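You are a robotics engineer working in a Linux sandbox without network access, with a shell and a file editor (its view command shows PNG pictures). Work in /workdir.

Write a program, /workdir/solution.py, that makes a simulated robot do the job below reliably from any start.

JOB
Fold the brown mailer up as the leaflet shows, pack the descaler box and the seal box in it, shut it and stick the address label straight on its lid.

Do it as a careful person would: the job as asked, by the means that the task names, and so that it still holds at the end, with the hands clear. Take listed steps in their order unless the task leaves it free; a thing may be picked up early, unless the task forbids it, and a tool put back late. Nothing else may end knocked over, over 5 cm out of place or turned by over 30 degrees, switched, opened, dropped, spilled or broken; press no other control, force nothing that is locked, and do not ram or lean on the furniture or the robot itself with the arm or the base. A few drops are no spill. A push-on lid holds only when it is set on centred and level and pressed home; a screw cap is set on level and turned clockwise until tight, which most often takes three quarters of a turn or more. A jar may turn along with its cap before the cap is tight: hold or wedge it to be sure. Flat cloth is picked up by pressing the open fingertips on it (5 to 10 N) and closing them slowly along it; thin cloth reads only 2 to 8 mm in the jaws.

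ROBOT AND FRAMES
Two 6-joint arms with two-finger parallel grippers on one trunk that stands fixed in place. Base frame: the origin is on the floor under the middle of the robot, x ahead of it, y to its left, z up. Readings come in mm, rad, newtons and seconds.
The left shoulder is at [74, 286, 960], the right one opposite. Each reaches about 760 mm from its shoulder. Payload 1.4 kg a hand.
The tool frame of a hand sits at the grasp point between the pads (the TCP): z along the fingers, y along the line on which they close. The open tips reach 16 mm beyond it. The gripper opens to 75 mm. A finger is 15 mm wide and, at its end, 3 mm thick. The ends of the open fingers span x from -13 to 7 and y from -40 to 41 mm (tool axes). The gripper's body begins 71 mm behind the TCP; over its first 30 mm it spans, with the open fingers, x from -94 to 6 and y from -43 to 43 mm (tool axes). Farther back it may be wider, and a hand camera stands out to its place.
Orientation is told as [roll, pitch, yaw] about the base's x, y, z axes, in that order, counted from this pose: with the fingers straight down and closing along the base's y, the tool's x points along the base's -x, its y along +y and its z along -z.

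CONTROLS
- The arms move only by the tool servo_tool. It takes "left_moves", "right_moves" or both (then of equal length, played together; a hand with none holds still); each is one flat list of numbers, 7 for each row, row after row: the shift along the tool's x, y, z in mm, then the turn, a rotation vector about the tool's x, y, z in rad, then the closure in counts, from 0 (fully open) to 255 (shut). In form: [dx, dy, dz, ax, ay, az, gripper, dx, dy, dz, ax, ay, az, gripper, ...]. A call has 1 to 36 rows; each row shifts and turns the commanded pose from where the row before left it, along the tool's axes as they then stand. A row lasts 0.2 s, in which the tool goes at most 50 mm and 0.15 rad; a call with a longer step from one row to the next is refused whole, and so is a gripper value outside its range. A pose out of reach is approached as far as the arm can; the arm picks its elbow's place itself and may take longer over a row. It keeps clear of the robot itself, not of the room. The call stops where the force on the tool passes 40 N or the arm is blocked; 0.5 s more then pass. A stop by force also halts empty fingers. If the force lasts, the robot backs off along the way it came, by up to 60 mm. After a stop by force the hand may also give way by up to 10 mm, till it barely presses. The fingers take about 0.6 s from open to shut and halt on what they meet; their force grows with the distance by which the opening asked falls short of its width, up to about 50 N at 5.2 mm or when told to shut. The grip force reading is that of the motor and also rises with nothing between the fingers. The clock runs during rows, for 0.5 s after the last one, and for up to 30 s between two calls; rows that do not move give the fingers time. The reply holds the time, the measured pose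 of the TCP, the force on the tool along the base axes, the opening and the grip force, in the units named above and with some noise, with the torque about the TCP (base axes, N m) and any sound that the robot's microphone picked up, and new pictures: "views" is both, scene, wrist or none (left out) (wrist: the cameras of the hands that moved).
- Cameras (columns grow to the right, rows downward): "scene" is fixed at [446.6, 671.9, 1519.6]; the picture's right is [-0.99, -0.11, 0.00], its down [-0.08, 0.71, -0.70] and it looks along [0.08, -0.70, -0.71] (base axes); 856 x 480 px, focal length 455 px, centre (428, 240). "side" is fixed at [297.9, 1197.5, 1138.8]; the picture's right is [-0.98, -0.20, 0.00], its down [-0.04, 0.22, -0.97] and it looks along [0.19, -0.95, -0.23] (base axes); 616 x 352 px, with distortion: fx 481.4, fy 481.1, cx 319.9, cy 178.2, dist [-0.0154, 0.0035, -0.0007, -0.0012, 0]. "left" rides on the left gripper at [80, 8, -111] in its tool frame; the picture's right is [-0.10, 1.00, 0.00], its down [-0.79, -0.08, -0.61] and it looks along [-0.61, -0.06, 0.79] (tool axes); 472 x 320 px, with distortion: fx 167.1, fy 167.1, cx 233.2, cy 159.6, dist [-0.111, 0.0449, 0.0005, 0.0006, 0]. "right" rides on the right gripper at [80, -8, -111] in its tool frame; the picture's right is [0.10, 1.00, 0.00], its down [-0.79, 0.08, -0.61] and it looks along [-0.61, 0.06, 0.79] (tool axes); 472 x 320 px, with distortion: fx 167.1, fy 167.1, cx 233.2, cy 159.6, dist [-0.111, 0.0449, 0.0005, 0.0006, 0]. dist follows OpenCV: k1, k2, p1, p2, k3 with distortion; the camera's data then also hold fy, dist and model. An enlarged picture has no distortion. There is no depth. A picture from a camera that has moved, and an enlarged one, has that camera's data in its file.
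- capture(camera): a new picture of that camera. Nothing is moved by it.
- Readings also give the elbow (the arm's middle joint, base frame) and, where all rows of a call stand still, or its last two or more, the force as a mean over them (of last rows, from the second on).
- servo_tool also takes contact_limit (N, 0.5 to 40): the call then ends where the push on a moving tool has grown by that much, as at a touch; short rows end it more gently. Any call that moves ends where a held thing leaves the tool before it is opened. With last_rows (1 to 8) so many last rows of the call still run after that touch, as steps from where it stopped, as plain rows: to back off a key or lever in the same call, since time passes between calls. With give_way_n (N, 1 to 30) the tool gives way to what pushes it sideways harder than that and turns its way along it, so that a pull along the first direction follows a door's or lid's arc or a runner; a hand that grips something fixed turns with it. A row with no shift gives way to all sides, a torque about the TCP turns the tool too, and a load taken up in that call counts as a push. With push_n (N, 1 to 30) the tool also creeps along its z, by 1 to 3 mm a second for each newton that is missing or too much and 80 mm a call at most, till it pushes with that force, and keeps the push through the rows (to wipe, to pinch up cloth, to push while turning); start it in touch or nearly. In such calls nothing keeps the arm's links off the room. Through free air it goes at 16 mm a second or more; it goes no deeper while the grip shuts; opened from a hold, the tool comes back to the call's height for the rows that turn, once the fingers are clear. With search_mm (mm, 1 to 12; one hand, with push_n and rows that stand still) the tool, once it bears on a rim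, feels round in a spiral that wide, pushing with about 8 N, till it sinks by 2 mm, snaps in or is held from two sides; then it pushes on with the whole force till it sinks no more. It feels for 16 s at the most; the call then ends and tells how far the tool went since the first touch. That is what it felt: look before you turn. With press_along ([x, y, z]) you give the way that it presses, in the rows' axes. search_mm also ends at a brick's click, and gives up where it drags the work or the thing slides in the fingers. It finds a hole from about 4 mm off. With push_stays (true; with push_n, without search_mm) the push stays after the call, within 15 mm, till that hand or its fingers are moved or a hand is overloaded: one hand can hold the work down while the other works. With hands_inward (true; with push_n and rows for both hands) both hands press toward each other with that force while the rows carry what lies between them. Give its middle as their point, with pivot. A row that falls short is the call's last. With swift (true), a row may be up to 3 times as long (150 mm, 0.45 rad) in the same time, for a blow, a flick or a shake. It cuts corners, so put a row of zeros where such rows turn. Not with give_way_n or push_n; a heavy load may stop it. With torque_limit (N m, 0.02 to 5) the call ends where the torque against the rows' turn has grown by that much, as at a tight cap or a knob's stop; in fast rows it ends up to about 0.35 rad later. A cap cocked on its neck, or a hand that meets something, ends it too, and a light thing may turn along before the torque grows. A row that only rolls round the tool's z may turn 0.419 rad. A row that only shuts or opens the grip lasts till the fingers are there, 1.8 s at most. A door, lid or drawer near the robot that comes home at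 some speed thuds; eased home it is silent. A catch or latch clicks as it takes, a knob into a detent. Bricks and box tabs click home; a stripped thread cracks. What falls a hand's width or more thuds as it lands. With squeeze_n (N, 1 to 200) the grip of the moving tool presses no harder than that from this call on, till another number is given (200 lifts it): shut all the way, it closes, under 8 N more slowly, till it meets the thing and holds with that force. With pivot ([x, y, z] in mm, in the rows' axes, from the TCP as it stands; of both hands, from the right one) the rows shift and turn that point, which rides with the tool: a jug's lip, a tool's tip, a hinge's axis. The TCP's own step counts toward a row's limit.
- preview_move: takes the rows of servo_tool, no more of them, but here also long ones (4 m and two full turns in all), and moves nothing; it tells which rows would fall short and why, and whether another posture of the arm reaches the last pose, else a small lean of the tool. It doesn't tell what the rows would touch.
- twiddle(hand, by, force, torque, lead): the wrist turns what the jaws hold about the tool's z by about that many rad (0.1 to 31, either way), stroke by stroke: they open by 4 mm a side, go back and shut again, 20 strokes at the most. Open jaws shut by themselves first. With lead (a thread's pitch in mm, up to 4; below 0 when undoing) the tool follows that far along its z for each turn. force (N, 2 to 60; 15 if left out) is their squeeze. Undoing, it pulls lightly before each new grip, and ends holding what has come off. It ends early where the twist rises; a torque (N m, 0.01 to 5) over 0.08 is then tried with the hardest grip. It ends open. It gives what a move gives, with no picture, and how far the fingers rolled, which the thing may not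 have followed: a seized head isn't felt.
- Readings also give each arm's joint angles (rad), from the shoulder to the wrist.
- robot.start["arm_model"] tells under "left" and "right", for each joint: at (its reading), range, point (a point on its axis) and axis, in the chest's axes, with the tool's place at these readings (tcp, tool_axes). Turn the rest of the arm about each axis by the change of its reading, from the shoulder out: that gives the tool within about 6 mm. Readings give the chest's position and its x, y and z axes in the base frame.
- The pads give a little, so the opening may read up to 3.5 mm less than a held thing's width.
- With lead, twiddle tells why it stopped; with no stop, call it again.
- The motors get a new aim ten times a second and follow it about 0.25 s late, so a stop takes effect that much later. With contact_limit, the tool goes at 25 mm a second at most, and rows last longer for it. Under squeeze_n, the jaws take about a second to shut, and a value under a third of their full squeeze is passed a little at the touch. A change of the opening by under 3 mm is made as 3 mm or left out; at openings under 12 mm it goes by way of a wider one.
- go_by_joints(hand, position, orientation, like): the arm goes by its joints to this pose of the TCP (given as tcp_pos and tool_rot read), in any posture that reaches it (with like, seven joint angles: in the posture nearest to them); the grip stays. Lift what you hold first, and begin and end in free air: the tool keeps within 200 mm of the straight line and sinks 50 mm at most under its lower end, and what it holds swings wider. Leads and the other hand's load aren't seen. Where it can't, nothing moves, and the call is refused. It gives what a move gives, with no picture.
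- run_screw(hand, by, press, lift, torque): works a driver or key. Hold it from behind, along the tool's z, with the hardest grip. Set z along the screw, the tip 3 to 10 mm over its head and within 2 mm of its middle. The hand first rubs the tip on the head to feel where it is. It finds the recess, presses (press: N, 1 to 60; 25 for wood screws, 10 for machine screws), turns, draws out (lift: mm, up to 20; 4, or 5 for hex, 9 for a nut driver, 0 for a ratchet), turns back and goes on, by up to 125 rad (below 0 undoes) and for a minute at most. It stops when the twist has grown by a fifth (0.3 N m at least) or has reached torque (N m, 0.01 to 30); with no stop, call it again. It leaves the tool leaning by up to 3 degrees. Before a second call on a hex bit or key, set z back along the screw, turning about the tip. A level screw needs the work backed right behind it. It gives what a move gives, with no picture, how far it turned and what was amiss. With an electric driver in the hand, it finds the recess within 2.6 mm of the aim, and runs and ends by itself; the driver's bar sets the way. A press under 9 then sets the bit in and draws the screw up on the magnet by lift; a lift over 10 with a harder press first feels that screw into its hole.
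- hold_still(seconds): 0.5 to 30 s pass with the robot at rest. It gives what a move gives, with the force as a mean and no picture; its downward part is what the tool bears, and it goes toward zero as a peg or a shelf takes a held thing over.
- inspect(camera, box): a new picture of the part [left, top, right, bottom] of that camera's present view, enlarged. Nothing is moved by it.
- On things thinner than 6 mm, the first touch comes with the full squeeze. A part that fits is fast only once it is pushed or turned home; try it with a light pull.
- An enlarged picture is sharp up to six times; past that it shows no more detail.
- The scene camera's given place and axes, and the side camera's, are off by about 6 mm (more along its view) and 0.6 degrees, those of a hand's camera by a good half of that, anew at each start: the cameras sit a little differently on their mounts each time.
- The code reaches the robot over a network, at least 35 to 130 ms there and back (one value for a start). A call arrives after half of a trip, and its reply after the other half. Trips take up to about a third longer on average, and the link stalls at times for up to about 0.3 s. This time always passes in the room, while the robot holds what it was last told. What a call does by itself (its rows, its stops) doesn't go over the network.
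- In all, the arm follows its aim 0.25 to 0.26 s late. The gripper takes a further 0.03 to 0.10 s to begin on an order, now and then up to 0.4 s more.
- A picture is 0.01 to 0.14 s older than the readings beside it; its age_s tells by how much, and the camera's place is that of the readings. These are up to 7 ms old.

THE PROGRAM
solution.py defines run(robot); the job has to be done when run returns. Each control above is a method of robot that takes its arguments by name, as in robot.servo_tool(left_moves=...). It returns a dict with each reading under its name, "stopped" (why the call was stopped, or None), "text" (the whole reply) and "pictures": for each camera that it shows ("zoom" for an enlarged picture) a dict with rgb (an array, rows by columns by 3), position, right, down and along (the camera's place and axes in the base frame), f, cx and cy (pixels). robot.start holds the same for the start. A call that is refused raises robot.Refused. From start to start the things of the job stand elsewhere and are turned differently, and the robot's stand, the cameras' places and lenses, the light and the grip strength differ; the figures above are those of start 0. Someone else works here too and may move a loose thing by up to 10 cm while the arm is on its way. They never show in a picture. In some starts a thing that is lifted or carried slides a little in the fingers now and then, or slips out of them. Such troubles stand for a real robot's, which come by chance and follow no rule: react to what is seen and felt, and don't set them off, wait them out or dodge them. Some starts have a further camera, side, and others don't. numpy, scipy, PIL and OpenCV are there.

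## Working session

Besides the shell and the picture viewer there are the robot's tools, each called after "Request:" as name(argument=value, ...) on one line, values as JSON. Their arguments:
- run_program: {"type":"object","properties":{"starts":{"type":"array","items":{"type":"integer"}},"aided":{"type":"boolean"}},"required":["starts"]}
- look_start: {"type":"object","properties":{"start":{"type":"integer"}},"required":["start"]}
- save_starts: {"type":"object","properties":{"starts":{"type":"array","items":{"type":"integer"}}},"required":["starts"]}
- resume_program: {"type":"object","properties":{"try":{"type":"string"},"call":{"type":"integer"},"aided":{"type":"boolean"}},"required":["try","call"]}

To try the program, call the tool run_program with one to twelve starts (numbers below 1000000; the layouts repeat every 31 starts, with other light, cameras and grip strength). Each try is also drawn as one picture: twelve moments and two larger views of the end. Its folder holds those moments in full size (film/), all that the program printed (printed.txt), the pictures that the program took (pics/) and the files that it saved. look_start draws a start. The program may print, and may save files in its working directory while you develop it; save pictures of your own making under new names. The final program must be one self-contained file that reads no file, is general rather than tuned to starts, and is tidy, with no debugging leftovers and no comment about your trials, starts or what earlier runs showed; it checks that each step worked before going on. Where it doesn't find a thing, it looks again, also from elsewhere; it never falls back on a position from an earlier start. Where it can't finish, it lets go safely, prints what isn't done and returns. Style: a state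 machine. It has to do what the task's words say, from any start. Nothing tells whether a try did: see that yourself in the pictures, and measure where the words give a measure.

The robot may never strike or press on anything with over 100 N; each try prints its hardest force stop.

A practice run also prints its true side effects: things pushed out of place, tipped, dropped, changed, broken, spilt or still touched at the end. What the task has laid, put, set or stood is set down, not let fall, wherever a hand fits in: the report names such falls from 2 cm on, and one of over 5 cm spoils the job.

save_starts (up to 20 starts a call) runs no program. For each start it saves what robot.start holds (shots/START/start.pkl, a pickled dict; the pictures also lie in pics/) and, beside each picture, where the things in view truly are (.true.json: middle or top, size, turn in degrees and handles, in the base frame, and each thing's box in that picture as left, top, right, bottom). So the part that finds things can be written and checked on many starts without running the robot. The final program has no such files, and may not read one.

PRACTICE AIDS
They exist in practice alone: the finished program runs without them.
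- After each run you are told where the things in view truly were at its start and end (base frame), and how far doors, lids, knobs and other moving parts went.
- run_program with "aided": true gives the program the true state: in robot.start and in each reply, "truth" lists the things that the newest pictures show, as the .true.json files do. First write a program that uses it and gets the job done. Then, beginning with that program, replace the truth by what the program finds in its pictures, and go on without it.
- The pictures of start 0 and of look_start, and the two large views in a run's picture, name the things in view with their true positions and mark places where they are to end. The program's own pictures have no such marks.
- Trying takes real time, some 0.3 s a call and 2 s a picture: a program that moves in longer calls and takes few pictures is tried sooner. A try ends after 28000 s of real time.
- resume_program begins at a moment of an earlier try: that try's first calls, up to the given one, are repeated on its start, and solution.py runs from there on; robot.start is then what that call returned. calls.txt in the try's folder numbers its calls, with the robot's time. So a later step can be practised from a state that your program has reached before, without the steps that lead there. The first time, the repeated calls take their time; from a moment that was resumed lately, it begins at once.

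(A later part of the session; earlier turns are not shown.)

```bash
cd /workdir; sed -n 1,290p src/folding.py
```

```text
from skills import *

# ---------------------------------------------------------------- folding and shutting the mailer

TURNING_SPOT = vec(395, 280, TABLE)
WALL_SPOT = Frame(410, 235, 10)
HOLD_DOWN = 18.0
EAR_KNOTS = (-36, 40, 100, 150)
EAR_STROKES = {  # where a right ear is touched; at each knot, the fingers' lean along u and v and where their flat side faces
    "back": ((141, 96), ((-54, 20, 276), (-47, 25, 268), (-46, 42, 233), (-54, 55, 214))),
    "front": ((136, -98), ((-46, 3, 249), (-46, 12, 249), (-46, 45, 249), (-62, 30, 249))),
}
ROLL = (  # the inner and the outer fingertip, and the force, each outward and upward
    ((180, 88), (207, 72), (0, 0)), ((150, 105), (187, 77), (-1, 0)), ((105, 120), (150, 73), (-1.5, 0)),
    ((63, 108), (116, 55), (-2, -1.5)), ((45, 85), (99, 40), (-2, -3)), ((42, 64), (99, 38), (-1, -2.5)),
    ((48, 40), (99, 30), (-1, -2)), ((54, 20), (99, 20), (-1, -2)), ((56, 8), (99, 9), (-1, -2)))


class Folding(Skills):
    def find_blank(self):
        self.park("left", "right")
        place, score = find_blank(self.eyes.scene_view().camera)
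        if score < 0.45:
            raise Trouble("the flat mailer was not found")
        self.mailer = Mailer(place)

    def slide_blank(self, target):
        self.pin("left", self.mailer.place(0, 0, CARD), tool_axes(-Z, -X), force=6)
        self.drag("left", target)
        self.lift_off("left")

    def turn_blank(self, yaw, spot, way):
        """The right hand pins the middle of the floor and the left one pushes a spot of the blank's edge round it."""
        hands, place = self.hands, self.mailer.place
        outward = unit((place.origin - SHOULDER["right"]) * [1, 1, 0])
        self.pin("right", place(0, 0, CARD), tool_axes(1.1 * outward - Z, np.cross(outward, Z)), force=6)

        def on_edge(frame, off=0.0, force=0.0):
            point, push = frame(spot - off * way), frame.axes @ way
            away = (point - SHOULDER["left"]) * [1, 1, 0]
            axes = tool_axes(unit(away) * np.clip((np.linalg.norm(away) - 380) / 350, 0, 1) - Z, -away)
            goal = touching(point, axes, -Z, force=3)
            return goal.shifted(-push * (push @ axes @ (touching(point, axes, push).at - goal.at)), force=goal.force + force * push)

        self.pin("left", on_edge(place, 10).point, on_edge(place, 10).axes, force=3)
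        frames = [Frame(*place.origin[:2], angle) for angle in np.linspace(place.yaw, yaw, 2 + int(abs(yaw - place.yaw) / 8))]
        hands.move(speed=80, left=[on_edge(frame, force=3) for frame in frames])
        hands.settle("left", pressed=[Z], within=3)
        self.show("turned", "left", "right")
        self.lift_off("left")
        self.lift_off("right")
        self.mailer.place = frames[-1]

    def place_blank(self):
        if self.mailer.place.yaw < -60:
            self.turn_blank(-48, vec(-205, 57, 0), -V)
            self.look(drift=20)
        self.turn_blank(WALL_SPOT.yaw, vec(83, 265, 0), -U)
        self.look(drift=20)
        self.park("right")
        self.slide_blank(WALL_SPOT.origin)
        self.look(drift=20)

    def wall_pusher(self, panel, across, radius, lean, gap=0.0):
        """The goals in which a fingertip pushes a wall over; its lean and its distance from the crease go by the angle."""
        def pushing(angle, force=0.0, off=0.0):
            spot = across, PANELS[panel][2][1] * (HALF_DEPTH + radius(angle))
            goal = self.pushing(panel, spot, self.mailer.place.axes @ lean(angle), angle, gap, off, -Z if gap else None)
            return goal.but(force=force * unit(goal.force)) if force else goal

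        return pushing

    def crush(self, wall, degrees, **forces):
        """Presses a folded-over wall down till the left fingertip shows that it has come to an angle."""
        arm, (_, hinge, outward, _) = self.hands["left"], PANELS[wall]
        for share in (0.55, 0.8, 0.95) + (1,) * 12:
            try:
                self.hands.press(dwell=2, **{**forces, "left": share * forces["left"]})
            except Trouble:
                forces["left"] = 0.9 * forces["left"]
            tip = self.mailer.place.local(arm.point(arm.goal.at)) - vec(*hinge, CARD)
            angle = np.degrees(np.arctan2(tip[2], tip @ outward))
            self.show(f"press {share} {tip.round()} {angle:.0f}", *forces)
            if angle > degrees - 2:
                return
        raise Trouble(f"the {wall} wall's crease did not give")

    def raise_back_wall(self):
        hands, place = self.hands, self.mailer.place
        self.swing("left", Goal(place(0, FLAP_EDGE, 90), place.axes @ leaning(0, -5, -U), OPEN))
        self.pin("right", place(0, 2, CARD), place.axes @ leaning(36, 28, -U), force=11)
        hands.move(right=hands["right"].goal.but(force=place.axes @ vec(0, 1.5, -11)))
        self.scoop("left", "back", (0, FLAP_EDGE), place.axes @ leaning(0, -5, -U), 44, 4.5, curl=0.04)
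        self.mailer.angles.update(lid=12)
        self.look({"flap": 10, "lid": 15, "back": 5})
        place = self.mailer.place

        def wedge(radius, degrees, askew, lean, force=(0, 0, 0)):
            along, up = polar(degrees)
            return Goal(place(0, HALF_DEPTH + radius * along, radius * up), place.axes @ about(Z, askew) @ leaning(0, -lean, -U), force=place.axes @ force)

        hands.move(left=[wedge(280, 30, 20, 20), wedge(265, 6, 25, 42), wedge(255, 2, 25, 45), wedge(205, 3, 22, 50),
                         wedge(185, 20, 18, 52), wedge(165, 48, 10, 55)])
        hands.move(speed=100, left=[wedge(110, 38, 5, 58), wedge(82, 12, 0, 58)])
        hands.settle("left", within=2)
        hands.move(speed=60, left=[wedge(70, 3, 0, 58, (0, 0, -1)), wedge(50, 3, 0, 58, (0, -2, -1))])
        pushing = self.wall_pusher("back", 0, lambda angle: np.interp(angle, (100, 130), (52, 60)),
                                   lambda angle: leaning(0, -np.interp(angle, (110, 135, 150), (58, 46, 22)), -U))
        for angle, force in ((20, 4), (45, 4), (75, 4), (100, 5), (120, 7), (135, 9)):
            hands.track("left", [pushing(angle, force)])
            self.show(f"push {angle}", "left")
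        hands.press(left=place.axes @ vec(0, -2.5, -9))
        self.lift_off("right", place.axes @ vec(-20, -130, 70))
        self.park("right")
        self.show("unpinned", "left")
        hands.move(left=hands["left"].goal.but(axes=pushing(150).axes))
        self.crush("back", 163, left=place.axes @ vec(0, -7.5, -30))
        hands.move(speed=100, left=[pushing(150, 10), pushing(135, 3)] + [pushing(angle, off=2) for angle in (115, 90, 70)])
        self.lift_off("left", place.axes @ vec(0, 75, 0))
        self.mailer.angles.update({"back": 88, "lid": -15, "left back ear": -30, "right back ear": -30})
        self.mailer.place = place.moved(*-15 * place.axes[:2, 1], 0)
        self.look({"back": 15, "lid": 20, "flap": 10, "left back ear": 20, "right back ear": 20}, 15)

    def raise_front_wall(self):
        hands, place = self.hands, self.mailer.place
        axes, flap = place.axes, self.mailer.poses()["flap"][0]
        grip = self.mailer.gripping("flap", (0, 268), 0.5 * U, 50)
        self.swing("left", grip.shifted(75 * flap[:, 1]))
        hands.settle("left", within=2)
        hands.move(left=grip)
        self.close_on("left", grip, squeeze=25)
        shift = vec(0, 295 - place.origin[1], 0)
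        self.mailer.place = place = place.moved(*shift[:2], 0)
        down = grip.shifted(shift, gap=0)
        hands.move(speed=80, left=[grip.shifted(10 * Z, gap=0), down.turned(place(-120, 0, 0), about(axes[:, 1], -10)).shifted(6 * Z)])
        hands.settle("left", within=3)
        self.show("lifted", "left")

        def wedge(v):
            return touching(place(-24, v, 1), axes @ leaning(8, 58, -U), -Z, OPEN)

        self.swing("right", wedge(-145).shifted(70 * Z))
        hands.move(right=wedge(-142).shifted(2 * Z))
        hands.settle("right", within=2)
        hands.move(speed=60, right=wedge(-102).but(force=axes @ vec(0, 1, -1)))
        self.show("under", "right")
        hands.move(speed=60, left=down)
        hands["left"].holding = False
        hands.move(dwell=3, left=down.but(gap=50))
        hands.move(left=down.shifted(70 * flap[:, 1], gap=50))
        self.look({"front": 10, "back": 5, "lid": 5}, 15)
        place = self.mailer.place
        self.pin("left", place(28, 13, CARD), place.axes @ leaning(0, 4, -U), force=18, above=150)
        self.show("pinned", "left", "right")

        lifting = self.wall_pusher("front", -24, lambda angle: 50, lambda angle: leaning(np.interp(angle, (40, 120), (8, 32)), 58, -U), OPEN)
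        for angle in (25, 45, 65, 85, 102):
            hands.track("right", [lifting(angle, 3.6 + angle / 60)])
            self.show(f"lift {angle}", "right")
        pushing = self.wall_pusher("front", -24, lambda angle: 53,
                                   lambda angle: leaning(np.interp(angle, (40, 120), (8, 32)), np.interp(angle, (70, 130), (58, 45)), -U))
        back = -45 * pushing(50).axes[:, 2]
        hands["right"].trim = np.zeros(6)
        hands.move(right=[lifting(75, 2), lifting(50, off=3), lifting(50, off=3).shifted(back)])
        hands.move(dwell=2, right=pushing(50, off=3).shifted(back))
        hands.move(right=pushing(50, off=6))
        hands.settle("right", within=2)
        self.show("again", "right")
        for angle, force in ((70, 2), (90, 4), (110, 5.5), (130, 6.5), (140, 9)):
            hands.track("right", [pushing(angle, force)])
            self.show(f"push {angle}", "right")
        hands.press(right=place.axes @ vec(0, 2, -9))
        self.lift_off("left", 60 * Z)
        pressing = self.wall_pusher("front", 40, lambda angle: 57, lambda angle: leaning(0, 0, -U))
        hands.move(left=pressing(137, off=10))
        hands.settle("left", within=1.5)
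        hands.move(speed=60, left=pressing(139).but(force=-5 * Z))
        self.crush("front", 158, left=place.axes @ vec(0, 5, -25), right=place.axes @ vec(0, 2, -9))
        hands.move(speed=100, left=[pressing(150, 6), pressing(135, off=10)], right=[pushing(150), pushing(136).but(force=place.axes @ vec(0, 1, -5))])
        hands.move(left=pressing(135, off=10).shifted(120 * Z + 30 * place.axes[:, 1]))
        hands.move(speed=80, right=[pushing(angle, off=2) for angle in (130, 110, 90, 75)])
        self.lift_off("right", place.axes @ vec(-20, -30, 90))
        self.mailer.angles.update({"front": 85, "left front ear": -10, "right front ear": -10})
        self.look({"front": 15, "back": 10, "lid": 10, "left front ear": 15, "right front ear": 15}, 15)

    def close_on(self, side, goal, least=1.2, squeeze=40):
        self.hands.move(dwell=5, options={"squeeze_n": squeeze}, **{side: goal.but(gap=0)})
        if self.hands[side].gap < least:
            raise Trouble(f"the {side} hand closed on nothing")
        self.hands[side].holding = True

    def grip_wall(self, side, panel, spot, skew):
        """Takes a standing wall between the fingers, which come down along it."""
        hands, goal = self.hands, self.mailer.gripping(panel, spot, skew, 36)
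        up = self.mailer.poses()[panel][0] @ PANELS[panel][2]
        self.swing(side, goal.shifted(85 * up))
        hands.move(speed=100, **{side: goal.shifted(48 * up)})
        hands.settle(side, within=1.5)
        hands.move(speed=80, **{side: goal})
        hands.settle(side, within=1.5)
        self.close_on(side, goal)

    def bend(self, side, panel, degrees):
        """Folds the panel that a hand holds to an angle."""
        goal, (_, hinge, outward, _) = self.hands[side].goal, PANELS[panel]
        centre, crease = self.mailer.point(panel, *hinge), self.mailer.poses()[panel][0] @ np.cross(outward, Z)
        self.hands.move(speed=60, **{side: [goal.turned(centre, about(crease, (degrees - self.mailer.angles[panel]) * t)) for t in (0.5, 1)]})
        self.mailer.angles[panel] = degrees

    def carry(self, side, target, lift=5.0, helped=False):
        """The hand that holds the mailer lifts it a little and sets it down in another place; the other may go along."""
        hands, place = self.hands, self.mailer.place
        goals = {side: hands[side].goal.but(force=(0, 0, 0))}
        if helped:
            goals[OTHER[side]] = hands[OTHER[side]].goal
        shift, turn = target.origin - place.origin, target.yaw - place.yaw
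        places = [place.moved(*shift[:2] * t, turn * t).raised(lift) for t in np.linspace(0, 1, 2 + int(abs(turn) / 15))]
        self.mailer.place = target
        hands.move(speed=100, turn=30, **{hand: [goal.carried(place, there) for there in places] for hand, goal in goals.items()})
        hands.settle(side, within=1.5)
        goals[side] = goals[side].but(force=-HOLD_DOWN * Z)
        hands.move(speed=40, **{hand: goal.carried(place, target) for hand, goal in goals.items()})
        self.show("set down", side)

    def fold_ear(self, side, wall, most=150):
        """Sweeps an ear round with the closed fingertips, so far that it springs back to about square."""
        hands, s, ear = self.hands, SIGN[side], f"{side} {wall} ear"
        (u, v), leans = EAR_STROKES[wall]

        def pushing(angle, off=0.0):
            along_u, along_v, facing = (np.interp(angle, EAR_KNOTS, values) for values in zip(*leans))
            axes = self.mailer.place.axes @ leaning(s * along_u, along_v, vec(*polar(facing), 0) * [s, 1, 1])
            return self.pushing(ear, (s * u, v - (angle - 60) / 20 * (wall == "back")), axes, angle, off=off)

        self.follow()
        start = self.mailer.angles[ear]
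        ready = pushing(start, 14)
        self.swing(side, ready.shifted(-70 * ready.axes[:, 2] + 15 * Z))
        hands.move(speed=100, **{side: ready.shifted(-35 * ready.axes[:, 2])})
        hands.settle(side, within=2)
        hands.move(speed=100, **{side: ready})
        self.show("ready", side)
        for angles in np.array_split(np.linspace(start, most, 14), 5):
            self.follow()
            hands.move(speed=70, **{side: [pushing(angle) for angle in angles]})
            hands[side].correct(gain=0.5)
            self.show(f"ear {angles[-1]:.0f}", side)
        hands.settle(side, within=1.5, tries=2)
        self.show("most", side)
        hands.move(speed=80, **{side: [pushing(angle, 2) for angle in (most - 15, 105, 85)]})
        self.lift_off(side, -70 * hands[side].goal.axes[:, 2])
        self.mailer.angles[ear] = 0.54 * most

    def raise_side(self, side, target=None):
        """Scoops up a side's inner wall, grips it, and draws the outer wall up by it while the mailer slides to the target."""
        hands, holder, s = self.hands, OTHER[side], SIGN[side]
        self.follow()
        down, place, skew, inner = hands[holder].goal, self.mailer.place, 0.65 * V, f"{side} inner"

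        def folded(outer, rolled):
            return self.mailer.folded({f"{side} outer": outer, f"{side} rim": rolled / 2, inner: rolled / 2})

        outward, axes = s * place.axes[:, 0], folded(8, 54).gripping(inner, (0, 0), skew).axes

        def on_edge(angle, gap, off=0.0):
            along, up = polar(angle)
            force = min(1.6, angle / 15) * (along * Z - up * outward) - 1.5 * along * (along * outward + up * Z)
            return Goal(place(s * (164 + (66 + off) * along), -8, 14 - 4 * up + 66 * up), axes, gap,
                        vec(0, np.sign(axes[:, 1] @ outward) * gap / 2, 6), 0 * Z if off else force)

        self.swing(side, on_edge(0, 60, 14).shifted(60 * Z))
        rolled = self.mailer.angles[f"{holder} outer"] > 45
        lifted = place.raised(8, vec(-s * (HALF_WIDTH if rolled else SIDE_EDGE), 0, 0), about(V, -(2.2 if rolled else 1.5) * s))
        hands.move(speed=80, **{side: on_edge(0, 60, 14), holder: down.carried(place, lifted, force=Z)})
        hands.settle(side, within=2)
        self.show("beside", side, holder)
        hands.move(speed=40, **{side: [on_edge(0, 60), on_edge(14, 60)]})
        self.show("on edge", side, holder)
        hands.move(speed=60, **{side: on_edge(30, 60), holder: down})
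        for angle, gap in ((30, 60), (45, 50), (60, 40), (68, 30)):
            hands.track(side, [on_edge(angle, gap)])
            self.show(f"scooped {angle}", side, holder)

        def pulling(outer, rolled, gap=0.0, force=0.0):
            state = folded(outer, rolled)
            return state.gripping(inner, (214 * s, -8), skew, gap).but(force=force * state.poses()[f"{side} outer"][0][:, 2])

        self.follow()
        hands.track(side, [pulling(5, 57, 26)])
        hands.settle(side, within=2)
```

```bash
cd /workdir; sed -n 290,550p src/folding.py
```

```text
        hands.settle(side, within=2)
        self.show("round", side)
        self.close_on(side, pulling(5, 57))
        self.show("gripped", side)
        hands[side].trim = np.zeros(6)
        hands.move(speed=60, **{side: [pulling(20, 48, force=1.5), pulling(35, 38, force=2)]})
        self.show("pulled", side, holder)
        if target:
            self.carry(holder, target, helped=True)
            self.show("carried", side, holder)
        for outer, rolled in ((55, 25), (75, 12), (88, 2), (96, -4)):
            self.follow()
            hands.move(speed=60, **{side: pulling(outer, rolled, force=1.5 + outer / 60)})
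            turn = folded(outer, rolled).poses()[f"{side} outer"][0]
            hands[side].correct([turn[:, 0], turn[:, 1]], gain=0.6)
            self.show(f"outer {outer}", side, holder)
        hands[side].trim = np.zeros(6)
        hands.move(speed=80, **{side: [pulling(75, 12, force=1), pulling(55, 25)]})
        hands[side].holding = False
        hands.move(dwell=2, **{side: pulling(55, 25, 40)})
        hands.move(**{side: pulling(55, 25, 40).shifted(50 * Z)})
        self.mailer = folded(48, 22)

    def straddling(self, side, inner, outer, force=(0, 0)):
        """The goal with the fingers across a side wall; each tip, and the force, is given outward and upward."""
        s, place = SIGN[side], self.mailer.place
        span = np.subtract(outer, inner)
        axes = place.axes @ about(V, s * np.degrees(np.arctan2(-span[1], span[0]))) @ leaning(0, 33, -V)
        gap = np.linalg.norm(span)
        at = TIP - Y * gap / 2 * np.sign(axes[:, 1] @ place.axes[:, 0] * s)
        return Goal(place(s * inner[0], 4, inner[1]), axes, gap, at, place.axes @ vec(s * force[0], 0, force[1]))

    def roll_side(self, side):
        """One finger holds the outer wall up while the other rolls the inner wall over and down; a pinch drives its tabs home."""
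        hands, outward = self.hands, SIGN[side] * self.mailer.place.axes[:, 0]
        hands.heard = ""
        start = self.straddling(side, (205, 80), (232, 67))
        self.swing(side, start.shifted(60 * Z))
        hands.move(**{side: start})
        hands.settle(side, within=2)
        for inner, outer, force in ROLL:
            hands.track(side, [self.straddling(side, inner, outer, force)], pressed=[outward] if outer[0] < 100 else ())
            self.show(f"roll {inner}", side)
        hands.settle(side, pressed=[outward], within=1.5, tries=2)
        self.show("low", side)
        for inner in (65, 74, 82):
            hands.move(speed=40, dwell=1, options={"squeeze_n": 30}, **{side: self.straddling(side, (inner, 8), (99, 8 + (99 - inner) / 20), (-1, -1))})
            self.show(f"close {inner}", side)
        hands.move(dwell=5, **{side: self.straddling(side, (94, 8), (95, 8.03)).but(gap=0)})
        self.show("pinched", side, OTHER[side])
        place, tip = self.mailer.place, hands[side].point()
        self.mailer.place = place.moved(*(place.local(tip)[0] - SIGN[side] * 95.3) * place.axes[:2, 0], 0)
        self.note_hold(*self.held[:2])
        self.seat_tabs(side)
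        self.mailer.angles.update({f"{side} {part}": 90 for part in ("outer", "rim", "inner", "front ear", "back ear")})

    def seat_tabs(self, side):
        """The palm presses on the rim, and the fingertips pinch the wall's foot and ease off, till the tabs click into their slots."""
        hands, place = self.hands, self.mailer.place
        seat = Goal(place(SIGN[side] * 94.5, 28, 10), place.axes @ leaning(0, 45, -V), 15)
        hands.move(dwell=2, **{side: hands[side].goal.but(gap=15, force=(0, 0, 0))})
        hands.move(speed=60, **{side: seat.shifted(10 * Z)})
        hands.settle(side, within=1.5, tries=2)
        self.show("over", side)
        for force in (6, 10, 14):
            for gap in (15, 0, 13):
                hands.move(speed=60, dwell=5, options={"squeeze_n": 15}, **{side: seat.but(gap=gap, force=-force * Z)})
                self.show(f"palm {force} {gap} {place.local(hands[side].point()).round()}", side)
                if hands.heard.count("click") >= 2:
                    return self.let_go(side, 30, 60 * Z)
        raise Trouble(f"the {side} tabs did not click")

    def hold_side(self, side):
        """Takes a rolled wall between the fingers and presses it on the table."""
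        hands, place, s = self.hands, self.mailer.place, SIGN[side]
        grip = Goal(place(s * 95, -10, 25), place.axes @ leaning(0, 36, -V), 34)
        hands.move(dwell=2, **{side: grip.shifted(58 * Z)})
        hands.settle(side, within=1.5)
        hands.move(speed=80, **{side: grip})
        hands.settle(side, within=1.5)
        self.close_on(side, grip)
        self.note_hold(side, vec(s * 95, 0, 0))

    def let_go(self, side, gap=36, way=70 * Z):
        arm = self.hands[side]
        free = Goal(*arm.pose(), 0, np.zeros(3))
        arm.trim, arm.holding = np.zeros(6), False
        self.hands.move(speed=80, **{side: free})
        self.hands.move(dwell=2, **{side: free.but(gap=gap)})
        self.hands.move(**{side: free.shifted(way, gap=gap)})

    def crease(self, side, holding, states, rest):
        """Takes a free panel between the fingers, bends it through the states, and lets it go where it rests."""
        hands, grip = self.hands, holding(self.mailer, 0.0).but(gap=40, force=(0, 0, 0))
        self.swing(side, grip.shifted(-75 * grip.axes[:, 2]))
        hands.move(**{side: grip.shifted(-40 * grip.axes[:, 2])})
        hands.settle(side, within=2)
        hands.move(speed=80, **{side: grip})
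        hands.settle(side, within=2, tries=2)
        self.close_on(side, grip)
        self.show("gripped", side)
        for share, state in enumerate(states, 1):
            hands.track(side, [holding(self.mailer.folded(state), share / len(states))])
            self.show(f"bend {list(state.values())}", side, OTHER[side])
        hands[side].trim = np.zeros(6)
        half = {name: (rest[name] + states[-1][name]) / 2 for name in rest}
        hands.move(speed=80, **{side: [holding(self.mailer.folded(state), share).but(force=(0, 0, 0)) for state, share in ((half, 0.8), (rest, 0.6))]})
        self.mailer.angles.update(rest)
        self.let_go(side, 34, -70 * hands[side].goal.axes[:, 2])

    def crease_wing(self, side):
        s, wing = SIGN[side], f"{side} wing"

        def holding(state, share):
            return state.gripping(wing, (s * 131, 207), -0.7 * V, flat_side=-V)

        self.follow()
        self.crease(side, holding, [{wing: angle} for angle in (30, 60, 88, 110)], {wing: 55})

    def pinch(self, side, panel, spot, slope, give=0.0, most=168.0):
        """One finger sweeps a creased wing or flap over while the other goes behind the lid; closing folds it nearly flat.
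        The lid is allowed to give way by so many degrees."""
        hands, s, start, upright = self.hands, SIGN[side], self.mailer.angles[panel], self.mailer.angles["lid"]
        _, hinge, outward, _ = PANELS[panel]
        radius = np.subtract(spot, hinge) @ outward[:2]

        def pinching(angle, off=0.0):
            self.mailer.angles["lid"] = upright + give * np.interp(angle - start, (0, 14, 28), (0, 0.65, 1))
            lid = self.mailer.poses()["lid"][0]
            gap = radius * polar(max(angle, 90))[1] + np.interp(angle, (105, 145, most), (16, 3, 0))
            goal = self.pushing(panel, spot, lid @ tool_axes(-s * U - slope * V, s * U), angle, gap, off, lid[:, 2])
            return goal.but(force=np.interp(angle, (start, 110, 125, most), (0, 1.2, 1.2, 0.4)) * np.linalg.norm(goal.force) * lid @ -outward)

        self.follow()
        ready = pinching(start, 14)
        self.swing(side, ready.shifted(-70 * ready.axes[:, 2]))
        hands.move(**{side: ready.shifted(-30 * ready.axes[:, 2])})
        hands.settle(side, within=2)
        hands.move(speed=80, **{side: [ready, pinching(start)]})
        for angle in (start + 14, start + 28, 98, 112, 126, 140, 154):
            self.follow()
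            hands.track(side, [pinching(angle)])
            self.show(f"sweep {angle:.0f}", side, OTHER[side])
        self.follow()
        hands.move(dwell=3, **{side: pinching(most)})
        self.show(f"pinched {hands[side].gap}", side, OTHER[side])
        hands[side].trim = np.zeros(6)
        clear = pinching(most).held_at(np.zeros(3)).shifted(26 * self.mailer.poses()["lid"][0][:, 2], gap=OPEN, force=(0, 0, 0))
        hands.move(speed=80, **{side: [pinching(145), pinching(125), clear]})
        hands.move(**{side: clear.shifted(-110 * tool_axes(clear.axes[:, 2] * [1, 1, give == 0], Z)[:, 2])})
        self.mailer.angles.update({panel: 0.54 * most, "lid": upright})

    def pinch_wing(self, side):
        self.pinch(side, f"{side} wing", (SIGN[side] * (WING_HINGE + 42), 207), 0.58)

    def pinch_flap(self, side):
        self.pinch(side, "flap", (SIGN[side] * 22, FLAP_HINGE + 42), 0.6, give=16)

    def lean_lid(self):
        """The underside of the fingers bears on the lid's top edge and draws it forward, so that the wings enter."""
        hands, place = self.hands, self.mailer.place

        def bearing(angle, off=0.0):
            state, axes = self.mailer.folded({"lid": angle}), place.axes @ leaning(0, max(48, angle), -V)
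            lid = state.poses()["lid"][0]
            return Goal(state.point("lid", 0, FLAP_HINGE + 1.5, 0) - off * axes[:, 0], axes, 40, vec(7, 0, -2),
                        0 * Z if off else 1.3 * lid[:, 2] - 2.5 * lid[:, 1])

        start = self.mailer.angles["lid"]
        self.swing("left", bearing(start, 50))
        hands.move(left=bearing(start, 12))
        hands.settle("left", within=2)
        for angles in np.array_split(np.linspace(start, 56, 12), 4):
            hands.move(speed=60, left=[bearing(angle) for angle in angles])
            self.show(f"lean {angles[-1]:.0f}", "left")
        hands.move(speed=80, left=[bearing(45).but(force=(0, 0, 0)), bearing(30, 5), bearing(25, 50)])
        self.mailer.angles["lid"] = 30

    def tuck_lid(self):
        """With the right hand behind the box, one left finger folds the flap in while the other leads the lid down."""
        hands, place = self.hands, self.mailer.place
        self.pin("right", place(32, HALF_DEPTH + 13, 0), place.axes @ leaning(-40, -4, vec(*polar(278), 0)), force=10)
        self.show("backstop", "right")

        def straddling(lid, flap, lean, slack=0.0, back=0.0, down=0.0, off=0.0):
            state, axes = self.mailer.folded({"lid": lid, "flap": flap}), place.axes @ about(U, lean) @ leaning(18, 0, -U)
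            backward = np.sign(axes[:, 1] @ place.axes[:, 1])
            spot, inward = state.point("flap", 22, FLAP_HINGE + 45, -off), state.poses()["lid"][0][:, 2]
            gap = min(OPEN, slack + backward * (state.point("lid", 0, FLAP_HINGE, 0) - spot) @ inward / (axes[:, 1] @ inward))
            return Goal(spot, axes, gap, TIP + vec(7, -backward * gap / 2, 0), place.axes @ vec(0, back, -down))

        def pressing(lid, lean, gap, force):
            state, axes = self.mailer.folded({"lid": lid}), place.axes @ about(U, lean) @ leaning(18, 0, -U)
            return Goal(state.point("lid", 22, FLAP_HINGE - 42, 0), axes, gap, TIP + vec(7, gap / 2 * np.sign(axes[:, 1] @ place.axes[:, 1]), 0), -force * Z)

        lid, flap = self.mailer.angles["lid"], self.mailer.angles["flap"]
        ready = straddling(lid, flap, 8, OPEN, off=8)
        self.swing("left", ready.shifted(40 * Z))
        hands.move(left=ready)
        hands.settle("left", within=2)
        for state in ((lid + 9, flap + 10, 4, OPEN, 0.3, 0.7), (42, 78, 0, 20, 1.3, 1.6), (46, 92, 3, 10, 2.2, 2), (48, 106, 10, 5, 3, 2), (50, 118, 18, 3, 3.4, 1.8),
                      (58, 118, 26, 2, 3.2, 1.8), (66, 116, 33, 2, 3, 1.8)):
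            hands.track("left", [straddling(*state)], speed=40)
            self.show(f"tuck {state[0]:.0f} {state[1]:.0f}", "left", "right")
        self.snap(half=130)
        hands.heard = ""
        for state in ((69, 15, 52, 2), (72, 10, OPEN, 2), (82, 10, OPEN, 2.5), (90, 10, OPEN, 3), (90, 10, OPEN, 6), (90, 10, OPEN, 10)):
            hands.move(speed=40, dwell=1, left=pressing(*state))
            self.show(f"pressed {state}", "left")
        self.lift_off("left", 110 * Z)
        self.lift_off("right")
        self.mailer.angles.update(lid=90, flap=90)

    def crease_flap(self, side):
        def holding(state, share):
            goal = state.gripping("flap", (0, 288), -SIGN[side] * np.tan(np.radians(62 - 10 * share)) * U)
            return goal.but(force=-2 * state.poses()["lid"][0][:, 2])

        self.follow()
        states = [{"lid": lid, "flap": flap} for lid, flap in ((-18, 35), (-32, 70), (-40, 96), (-44, 116))]
        self.crease(side, holding, states, {"lid": -15, "flap": 55})

    def form_tray(self):
        self.lift_off("left", 30 * Z)
        self.park("right")
        self.grip_wall("left", "front", (-62, -101), 0.43 * U)
        self.bend("left", "front", 90)
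        self.note_hold("left", vec(-62, -61.5, 0))
        self.mark("G")
        self.carry("left", Frame(385, 285, -86))
        self.look({"back": 5, "lid": 5}, 8)
        self.fold_ear("right", "back")
        self.fold_ear("right", "front")
        self.mark("E")
        self.carry("left", Frame(400, 335, -86))
        self.look({}, 8)
        self.raise_side("right", Frame(395, 238, -78))
        self.look({"right outer": 10, "right rim": 10, "back": 5}, 8)
        self.mark("H")
        self.roll_side("right")
        self.mark("R")
        self.look({"lid": 5}, 8)
        self.hold_side("right")
        self.let_go("left", way=self.mailer.place.axes @ vec(-35, 0, 70))
        self.carry("right", Frame(410, 225, -84))
        self.look({"left front ear": 15, "left back ear": 15, "back": 5, "lid": 5}, 8)
        self.mark("G2")
        self.fold_ear("left", "back")
        self.fold_ear("left", "front")
        self.mark("E2")
        self.raise_side("left")
        self.look({"left outer": 10, "left rim": 10, "back": 5}, 8)
        self.mark("H2")
        self.roll_side("left")
        self.lift_off("left", 100 * Z)
        self.park("left")
        self.look({"lid": 5}, 8)
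        self.mark("P")
```

```bash
cd /workdir; cat src/packing.py
```

```text
from folding import *

# ---------------------------------------------------------------- the cartons and the label
# The label's own axes: y from the end that juts out of its feeder to the other end.

DESCALER = Block("descaler box", (90, 50, 20), Camera.blue)
SEALS = Block("seal box", (75, 46, 18), Camera.yellow)
LABEL = Block("address label", (60, 90, 0), Camera.white)
BOARD_TOP, FEEDER_TOP = TABLE + 12, TABLE + 87
FEEDER_OUTLINE = ((56, -19), (56, 93), (-56, 93), (-56, -19))
SEARCH_SPOTS = ((480, -220), (580, -330), (600, -130), (350, -330), (350, -130), (430, 40))
PACKING_LEAN, PACKING_SQUEEZE = 38, 12
TIP_CORNER = vec(7, 0, 16)


class Packing(Folding):
    def find(self, thing, height, stand=None):
        """Looks for a carton or the label from above, from one place after another, and measures it from close by."""
        for spot in SEARCH_SPOTS:
            score, guess = thing.search(self.lookout("right", vec(*spot, height), 370), spot + vec(-1, 1)[:, None] * (280, 230), height, stand)
            self.note(f"{thing.name} from {spot}: {score:.2f} {guess.place.origin.round()} {guess.place.yaw:.0f}")
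            camera = None
            for _ in range(2 * (score > 0.55)):
                view = self.lookout("right", guess.place.origin, 250, camera and camera.position)
                camera, near = view.camera, guess.place.origin[:2] + vec(-1, 1)[:, None] * 110
                score, close = thing.search(view, near, height, stand)
                close, share, _ = fit_thing([view], close, {"height": 2 if stand else 8}, 10)
                self.note(f"   close {score:.2f} {share:.2f}", close, view)
                if score > 0.6 and share > 0.7:
                    return close, camera
        raise Trouble(f"the {thing.name} was not found")

    def find_label(self):
        """The label on its feeder; notes where the feeder and the board under it stand."""
        label, camera = self.find(LABEL, FEEDER_TOP, FEEDER_OUTLINE)
        barcode = np.mgrid[-18:19:2, -33:-18:2, :1].reshape(3, -1).T
        label = label.at(min((label.place, label.place.moved(0, 0, 180)), key=lambda place: sample(camera.image.min(2), camera.project(place(barcode))).mean()))
        self.fixtures = [Block("feeder", (120, 118, 75), place=label.place.within(0, 38)),
                         Block("board", (160, 340, 12), place=label.place.within(0, -68, BOARD_TOP - FEEDER_TOP))]
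        return label

    def grasping(self, carton, way, gap, rise=0.0):
        """The goal with the fingers astride a carton; the way tells toward which end they lean, and how far they roll."""
        end, lean, roll = way
        place = carton.place.within(0, 0, -carton.size[2], end)
        return Goal(place(2, 0, 2 + rise), place.axes @ about(X, roll) @ leaning(lean, 0, -X), gap, TIP_CORNER)

    def best_grasp(self, carton, blocks):
        """The room that the best way of taking a carton leaves, and that way."""
        def merit(way):
            room = self.room("right", [self.grasping(carton, way, carton.size[1] + 20, rise) for rise in (0, 25, 55, 110)], blocks)
            return min(room, 12) - abs(way[1] - PACKING_LEAN) / 4 - abs(way[2]) / 5, way

        return max(merit((end, lean, roll)) for end in (0, 180) for lean in (32, 38, 44) for roll in (0, -6, 6, -11, 11))

    def shove(self, carton, blocks):
        """Two fingertips on a carton's top turn and slide it to where it can be taken."""
        hands, place = self.hands, carton.place
        shifts = [vec(0, 0, 0)] + [size * vec(*polar(bearing), 0) for size in (20, 40) for bearing in range(0, 360, 45)]
        moves = sorted(((shift, turn) for shift in shifts for turn in range(-90, 91, 15)), key=lambda move: np.linalg.norm(move[0]) + abs(move[1]) / 1.5)
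        for shift, turn in moves[1:]:
            places = [place.moved(*shift[:2] * t, turn * t) for t in np.linspace(0, 1, 5)]
            rims = np.vstack([np.c_[line, np.zeros(len(line))] for there in places for line in carton.at(there).lines(5)[:4]])
            if min(block.gaps(rims).min() for block in blocks) < 5 or self.best_grasp(carton.at(places[-1]), blocks)[0] < 6:
                continue
            ways = [[Goal(there.origin, there.axes @ about(Z, across) @ leaning(lean, 0, -X), gap, TIP + vec(7 * np.sign(lean), 0, 0)) for there in places]
                    for across, gap in ((0, 26), (90, 48), (180, 26), (270, 48)) for lean in (-15, 0, 15, 30, 45)]
            room, path = max(((self.room("right", path + [path[0].shifted(90 * Z), path[-1].shifted(90 * Z)], blocks), path) for path in ways), key=lambda pair: pair[0])
            if room > 4:
                self.note(f"shove {shift.round()} {turn} room {room:.0f}")
                self.swing("right", path[0].shifted(90 * Z))
                hands.move(speed=100, right=path[0].shifted(8 * Z))
                hands.settle("right", within=2)
                hands.move(speed=50, right=[goal.but(force=-4 * Z) for goal in path])
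                hands.settle("right", pressed=[Z], within=3)
                return self.lift_off("right", 90 * Z)
        raise Trouble(f"the {carton.name} lies out of reach")

    def pick(self, carton, way):
        """Takes a carton, after a last look, and lifts it."""
        hands, gap = self.hands, carton.size[1] + 20
        self.swing("right", self.grasping(carton, way, gap, 110))
        hands.move(right=self.grasping(carton, way, gap, 45))
        hands.settle("right", within=2)
        view = self.eyes.hand_view("right")
        seen, share, _ = fit_thing([view], carton, {"height": 2}, 4)
        self.note(f"   before {share:.2f}", seen, view)
        if share < 0.5 or np.linalg.norm(seen.place.origin - carton.place.origin) > 12:
            hands.move(right=self.grasping(carton, way, gap, 110))
            raise Trouble(f"the {carton.name} is no longer where it was seen")
        goal = self.grasping(seen, way, gap)
        hands.move(speed=100, right=goal.shifted(22 * Z))
        hands.settle("right", within=1.5)
        hands.move(speed=60, right=goal)
        hands.settle("right", within=1.5, tries=2)
        self.show("astride", "right")
        self.close_on("right", goal, carton.size[1] - 6, PACKING_SQUEEZE)
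        self.show("closed", "right")
        grip = Goal(*hands["right"].pose(), 0, np.zeros(3)).held_at(TIP_CORNER)
        ends = seen.place(np.outer((-1, 0, 1), X) * (seen.size[0] / 2 - 18) - 4 * Z)
        hands["right"].load = np.c_[(ends - grip.position) @ grip.axes, np.full(3, 24)]
        hands.move(speed=100, right=goal.shifted(110 * Z, gap=0))
        return seen

    def put(self, carton, way, across):
        """Sets the carton that is in hand down on the mailer's floor, near the back wall."""
        hands, place = self.hands, self.mailer.place
        way = 0, way[1], 0
        there = carton.at(place.within(across, 4, CARD + carton.size[2], 90))
        goal, back = self.grasping(there, way, 0), place.axes[:, 1]
        self.swing("right", goal.shifted(110 * Z - 60 * back))
        hands.move(speed=100, right=[goal.shifted(85 * Z - 25 * back), goal.shifted(74 * Z - 4 * back)])
        hands.settle("right", within=1.5)
        self.show("over", "right")
        hands.move(speed=60, right=goal.shifted(28 * Z))
        hands.settle("right", within=1.5, tries=2)
        hands.move(speed=40, dwell=1, right=goal.but(force=-3 * Z))
        self.show("down", "right")
        high, gap = hands["right"].point(TIP_CORNER)[2] - goal.point[2], hands["right"].gap
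        if high > 10 or gap < carton.size[1] - 6:
            hands.move(speed=80, right=[goal.shifted(80 * Z), goal.shifted(110 * Z - 60 * back)])
            raise Trouble(f"the {carton.name} did not come down on the mailer's floor")
        hands["right"].holding = False
        goal = goal.but(gap=carton.size[1] + 7)
        hands.move(dwell=2, right=goal)
        hands.move(speed=100, right=[goal.shifted(30 * Z), goal.shifted(75 * Z - 25 * back), goal.shifted(110 * Z - 70 * back)])

    def pack(self, carton, across):
        """Takes a carton from where it lies, bringing it within reach first if need be, and puts it in the mailer."""
        for _ in range(3):
            carton = self.cartons[carton.name] = self.find(carton, BOARD_TOP + carton.size[2])[0]
            blocks = self.fixtures + [self.label] + [other for other in self.cartons.values() if other is not carton]
            room, way = self.best_grasp(carton, blocks)
            self.note(f"grasp {room:.0f} {way}")
            if room > 0:
                self.put(self.pick(carton, way), way, across)
                return self.cartons.pop(carton.name)
            self.shove(carton, blocks)
        raise Trouble(f"the {carton.name} could not be brought within reach")

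    def holding_label(self, place, way, gap=0.0, along=-28.0, rise=0.0):
        """The goal with the label's free end between the pads. The way tells how far that end is bent up and twisted,
        how far askew the fingers point, and where their flat side faces."""
        bend, twist, askew, flat = way
        forward, aside = polar(askew)
        axes = about(Y, np.sign(askew) * twist) @ about(X, -bend) @ tool_axes(vec(aside, forward, 0), flat * vec(-forward, aside, 0))
        return Goal(place(-8 * aside, along, rise), place.axes @ axes, gap, TIP + 7 * np.sign(flat * askew) * X)

    def peeling(self, place, way):
        """The goals by which the open fingers come to the label, and those by which they then peel it off."""
        grip = self.holding_label(place, way, 30 + way[1] / 2)
        back = -30 * grip.axes[:, 2]
        return ([grip.shifted(1.3 * back + 80 * Z), grip.shifted(1.3 * back), grip],
                [self.holding_label(place, way, 0, along, rise) for along, rise in ((-26, 12), (-20, 28), (-8, 50), (2, 80), (2, 110))])

    def laying(self, place, way):
        """The goals by which the label's far end is laid on the lid, and those by which the fingers then leave it."""
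        rise = 0.45 * way[0] + 0.2 * way[1]
        goals = [self.holding_label(place, way, 0, along, rise + more) for along, more in ((-8, 75), (-8, 38), (-15, 12), (-19, 0))]
        opened = goals[-1].shifted(4 * Z, gap=12 + way[1] / 4)
        away = -45 * opened.axes[:, 2]
        return goals, [opened, opened.shifted(away), opened.shifted(away + 50 * Z)]

    def label_spot(self, turn):
        return self.mailer.place.within(12, 1, WALL + CARD / 2, turn)

    def plan_label(self, label):
        """Which hand takes the label in which way, and in which way and turn it lays it."""
        box, plans = [Block("mailer", (200, 126, WALL + CARD), place=self.mailer.place.within(0, 0, WALL + CARD))], []
        for side in SIGN:
            for askew, flat in ((askew, flat) for askew in range(-90, 91, 10) for flat in (-1, 1) if flat * askew >= -30):
                twists = (0, 12, 24, 36) if abs(askew) > 30 else (0,)
                taken = max((min(12, self.room(side, sum(self.peeling(label.place, way), []), self.fixtures)) - abs(way[0] - 20) / 8 - way[1] / 6, way)
                            for way in ((bend, twist, askew, flat) for bend in (5, 20, 35, 50) for twist in twists))
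                if taken[0] > -20:
                    laid = max((min(12, self.room(side, sum(self.laying(self.label_spot(turn), way), []), box + self.fixtures)) - abs(way[0] - 30) / 8 - way[1] / 6, way, turn)
                               for way in ((bend, twist, askew, flat) for bend in (22, 30, 40, 50) for twist in twists) for turn in (0, 180))
                    plans.append((min(taken[0], laid[0]) + (taken[0] + laid[0]) / 10 - abs(askew) / 60, side, taken[1], *laid[1:]))
        return max(plans, default=(-np.inf,))

    def peel(self, side, label, way):
        hands, (coming, leaving) = self.hands, self.peeling(label.place, way)
        self.swing(side, coming[0])
        hands.move(speed=100, **{side: coming[1]})
        hands.settle(side, within=1.5)
        hands.move(speed=50, **{side: coming[2]})
        hands.settle(side, within=1.2)
        self.show("astride", side)
        self.snap(centre=label.place.origin, half=70)
        self.close_on(side, coming[2], -np.inf, 30)
        self.snap(centre=label.place.origin, half=70)
        hands.move(speed=50, **{side: leaving})
        self.snap(centre=label.place.origin + 100 * Z, half=70)
        straight = self.holding_label(label.place, (0, 0, *way[2:]))
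        hands[side].load = np.c_[(label.place(np.outer((-15, 5, 20), Y)) - straight.position) @ straight.axes, np.full(3, 32)]

    def stick(self, side, way, turn):
        """The label's far end is laid on the lid and pinned by the other hand; the fingers then slide off its glue."""
        hands, other, spot = self.hands, OTHER[side], self.label_spot(turn)
        coming, leaving = self.laying(spot, way)
        self.swing(side, coming[0])
        hands.move(speed=80, **{side: coming[1]})
        hands.settle(side, within=1.5)
        self.snap(centre=spot.origin, half=80)
        hands.track(side, coming[2:], speed=30)
        self.show("laid", side)
        self.snap(centre=spot.origin, half=80)
        hands[side].holding = False
        things = np.vstack([hands[side].spheres(hands[side].joints_for(goal), goal.gap) for goal in leaving[:2]])

        def merit(lean, axes):
            goal = touching(spot(0, 33, 0), axes, -Z)
            return min(25, self.room(other, [goal, goal.shifted(90 * unit(Z - axes[:, 2]))], self.fixtures, things)) - lean / 10, axes

        _, axes = max((merit(lean, about(Z, bearing) @ leaning(lean, 0, vec(*polar(facing), 0)))
                       for lean in (0, 15, 30, 45) for bearing in range(0, 360, 30) for facing in (0, 90, 180, 270)), key=lambda pair: pair[0])
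        self.pin(other, spot(0, 33, 0), axes, force=6)
        self.show("pinned", side, other)
        self.snap(centre=spot.origin, half=80)
        hands.move(dwell=3, **{side: leaving[0]})
        hands.move(speed=30, **{side: leaving[1]})
        self.snap(centre=spot.origin, half=80)
        hands.move(**{side: leaving[2]})
        self.park(side)
        self.lift_off(other)
        self.park(other)

    def dab(self, place):
        """Presses the label on, from its pinned end to the other, with both fingertips."""
        hands, axes = self.hands, place.axes @ leaning(0, 0, Y * np.sign(-place.axes[0, 1]))
        self.swing("left", Goal(place(0, 38, 70), axes, 28))
        hands.move(left=Goal(place(0, 38, 12), axes, 28))
        hands.settle("left", within=1.5)
        for along in np.linspace(38, -38, 8):
            goal = Goal(place(0, along, 0), axes, 28)
            hands.move(speed=80, left=[goal.shifted(11 * Z), goal.shifted(3 * Z)])
            hands.move(speed=50, dwell=2, left=goal.but(force=-9 * Z))
            self.show(f"dab {along:.0f}", "left")
            hands.move(speed=80, left=goal.shifted(12 * Z))
        hands.move(left=goal.shifted(80 * Z))
        self.park("left")
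```

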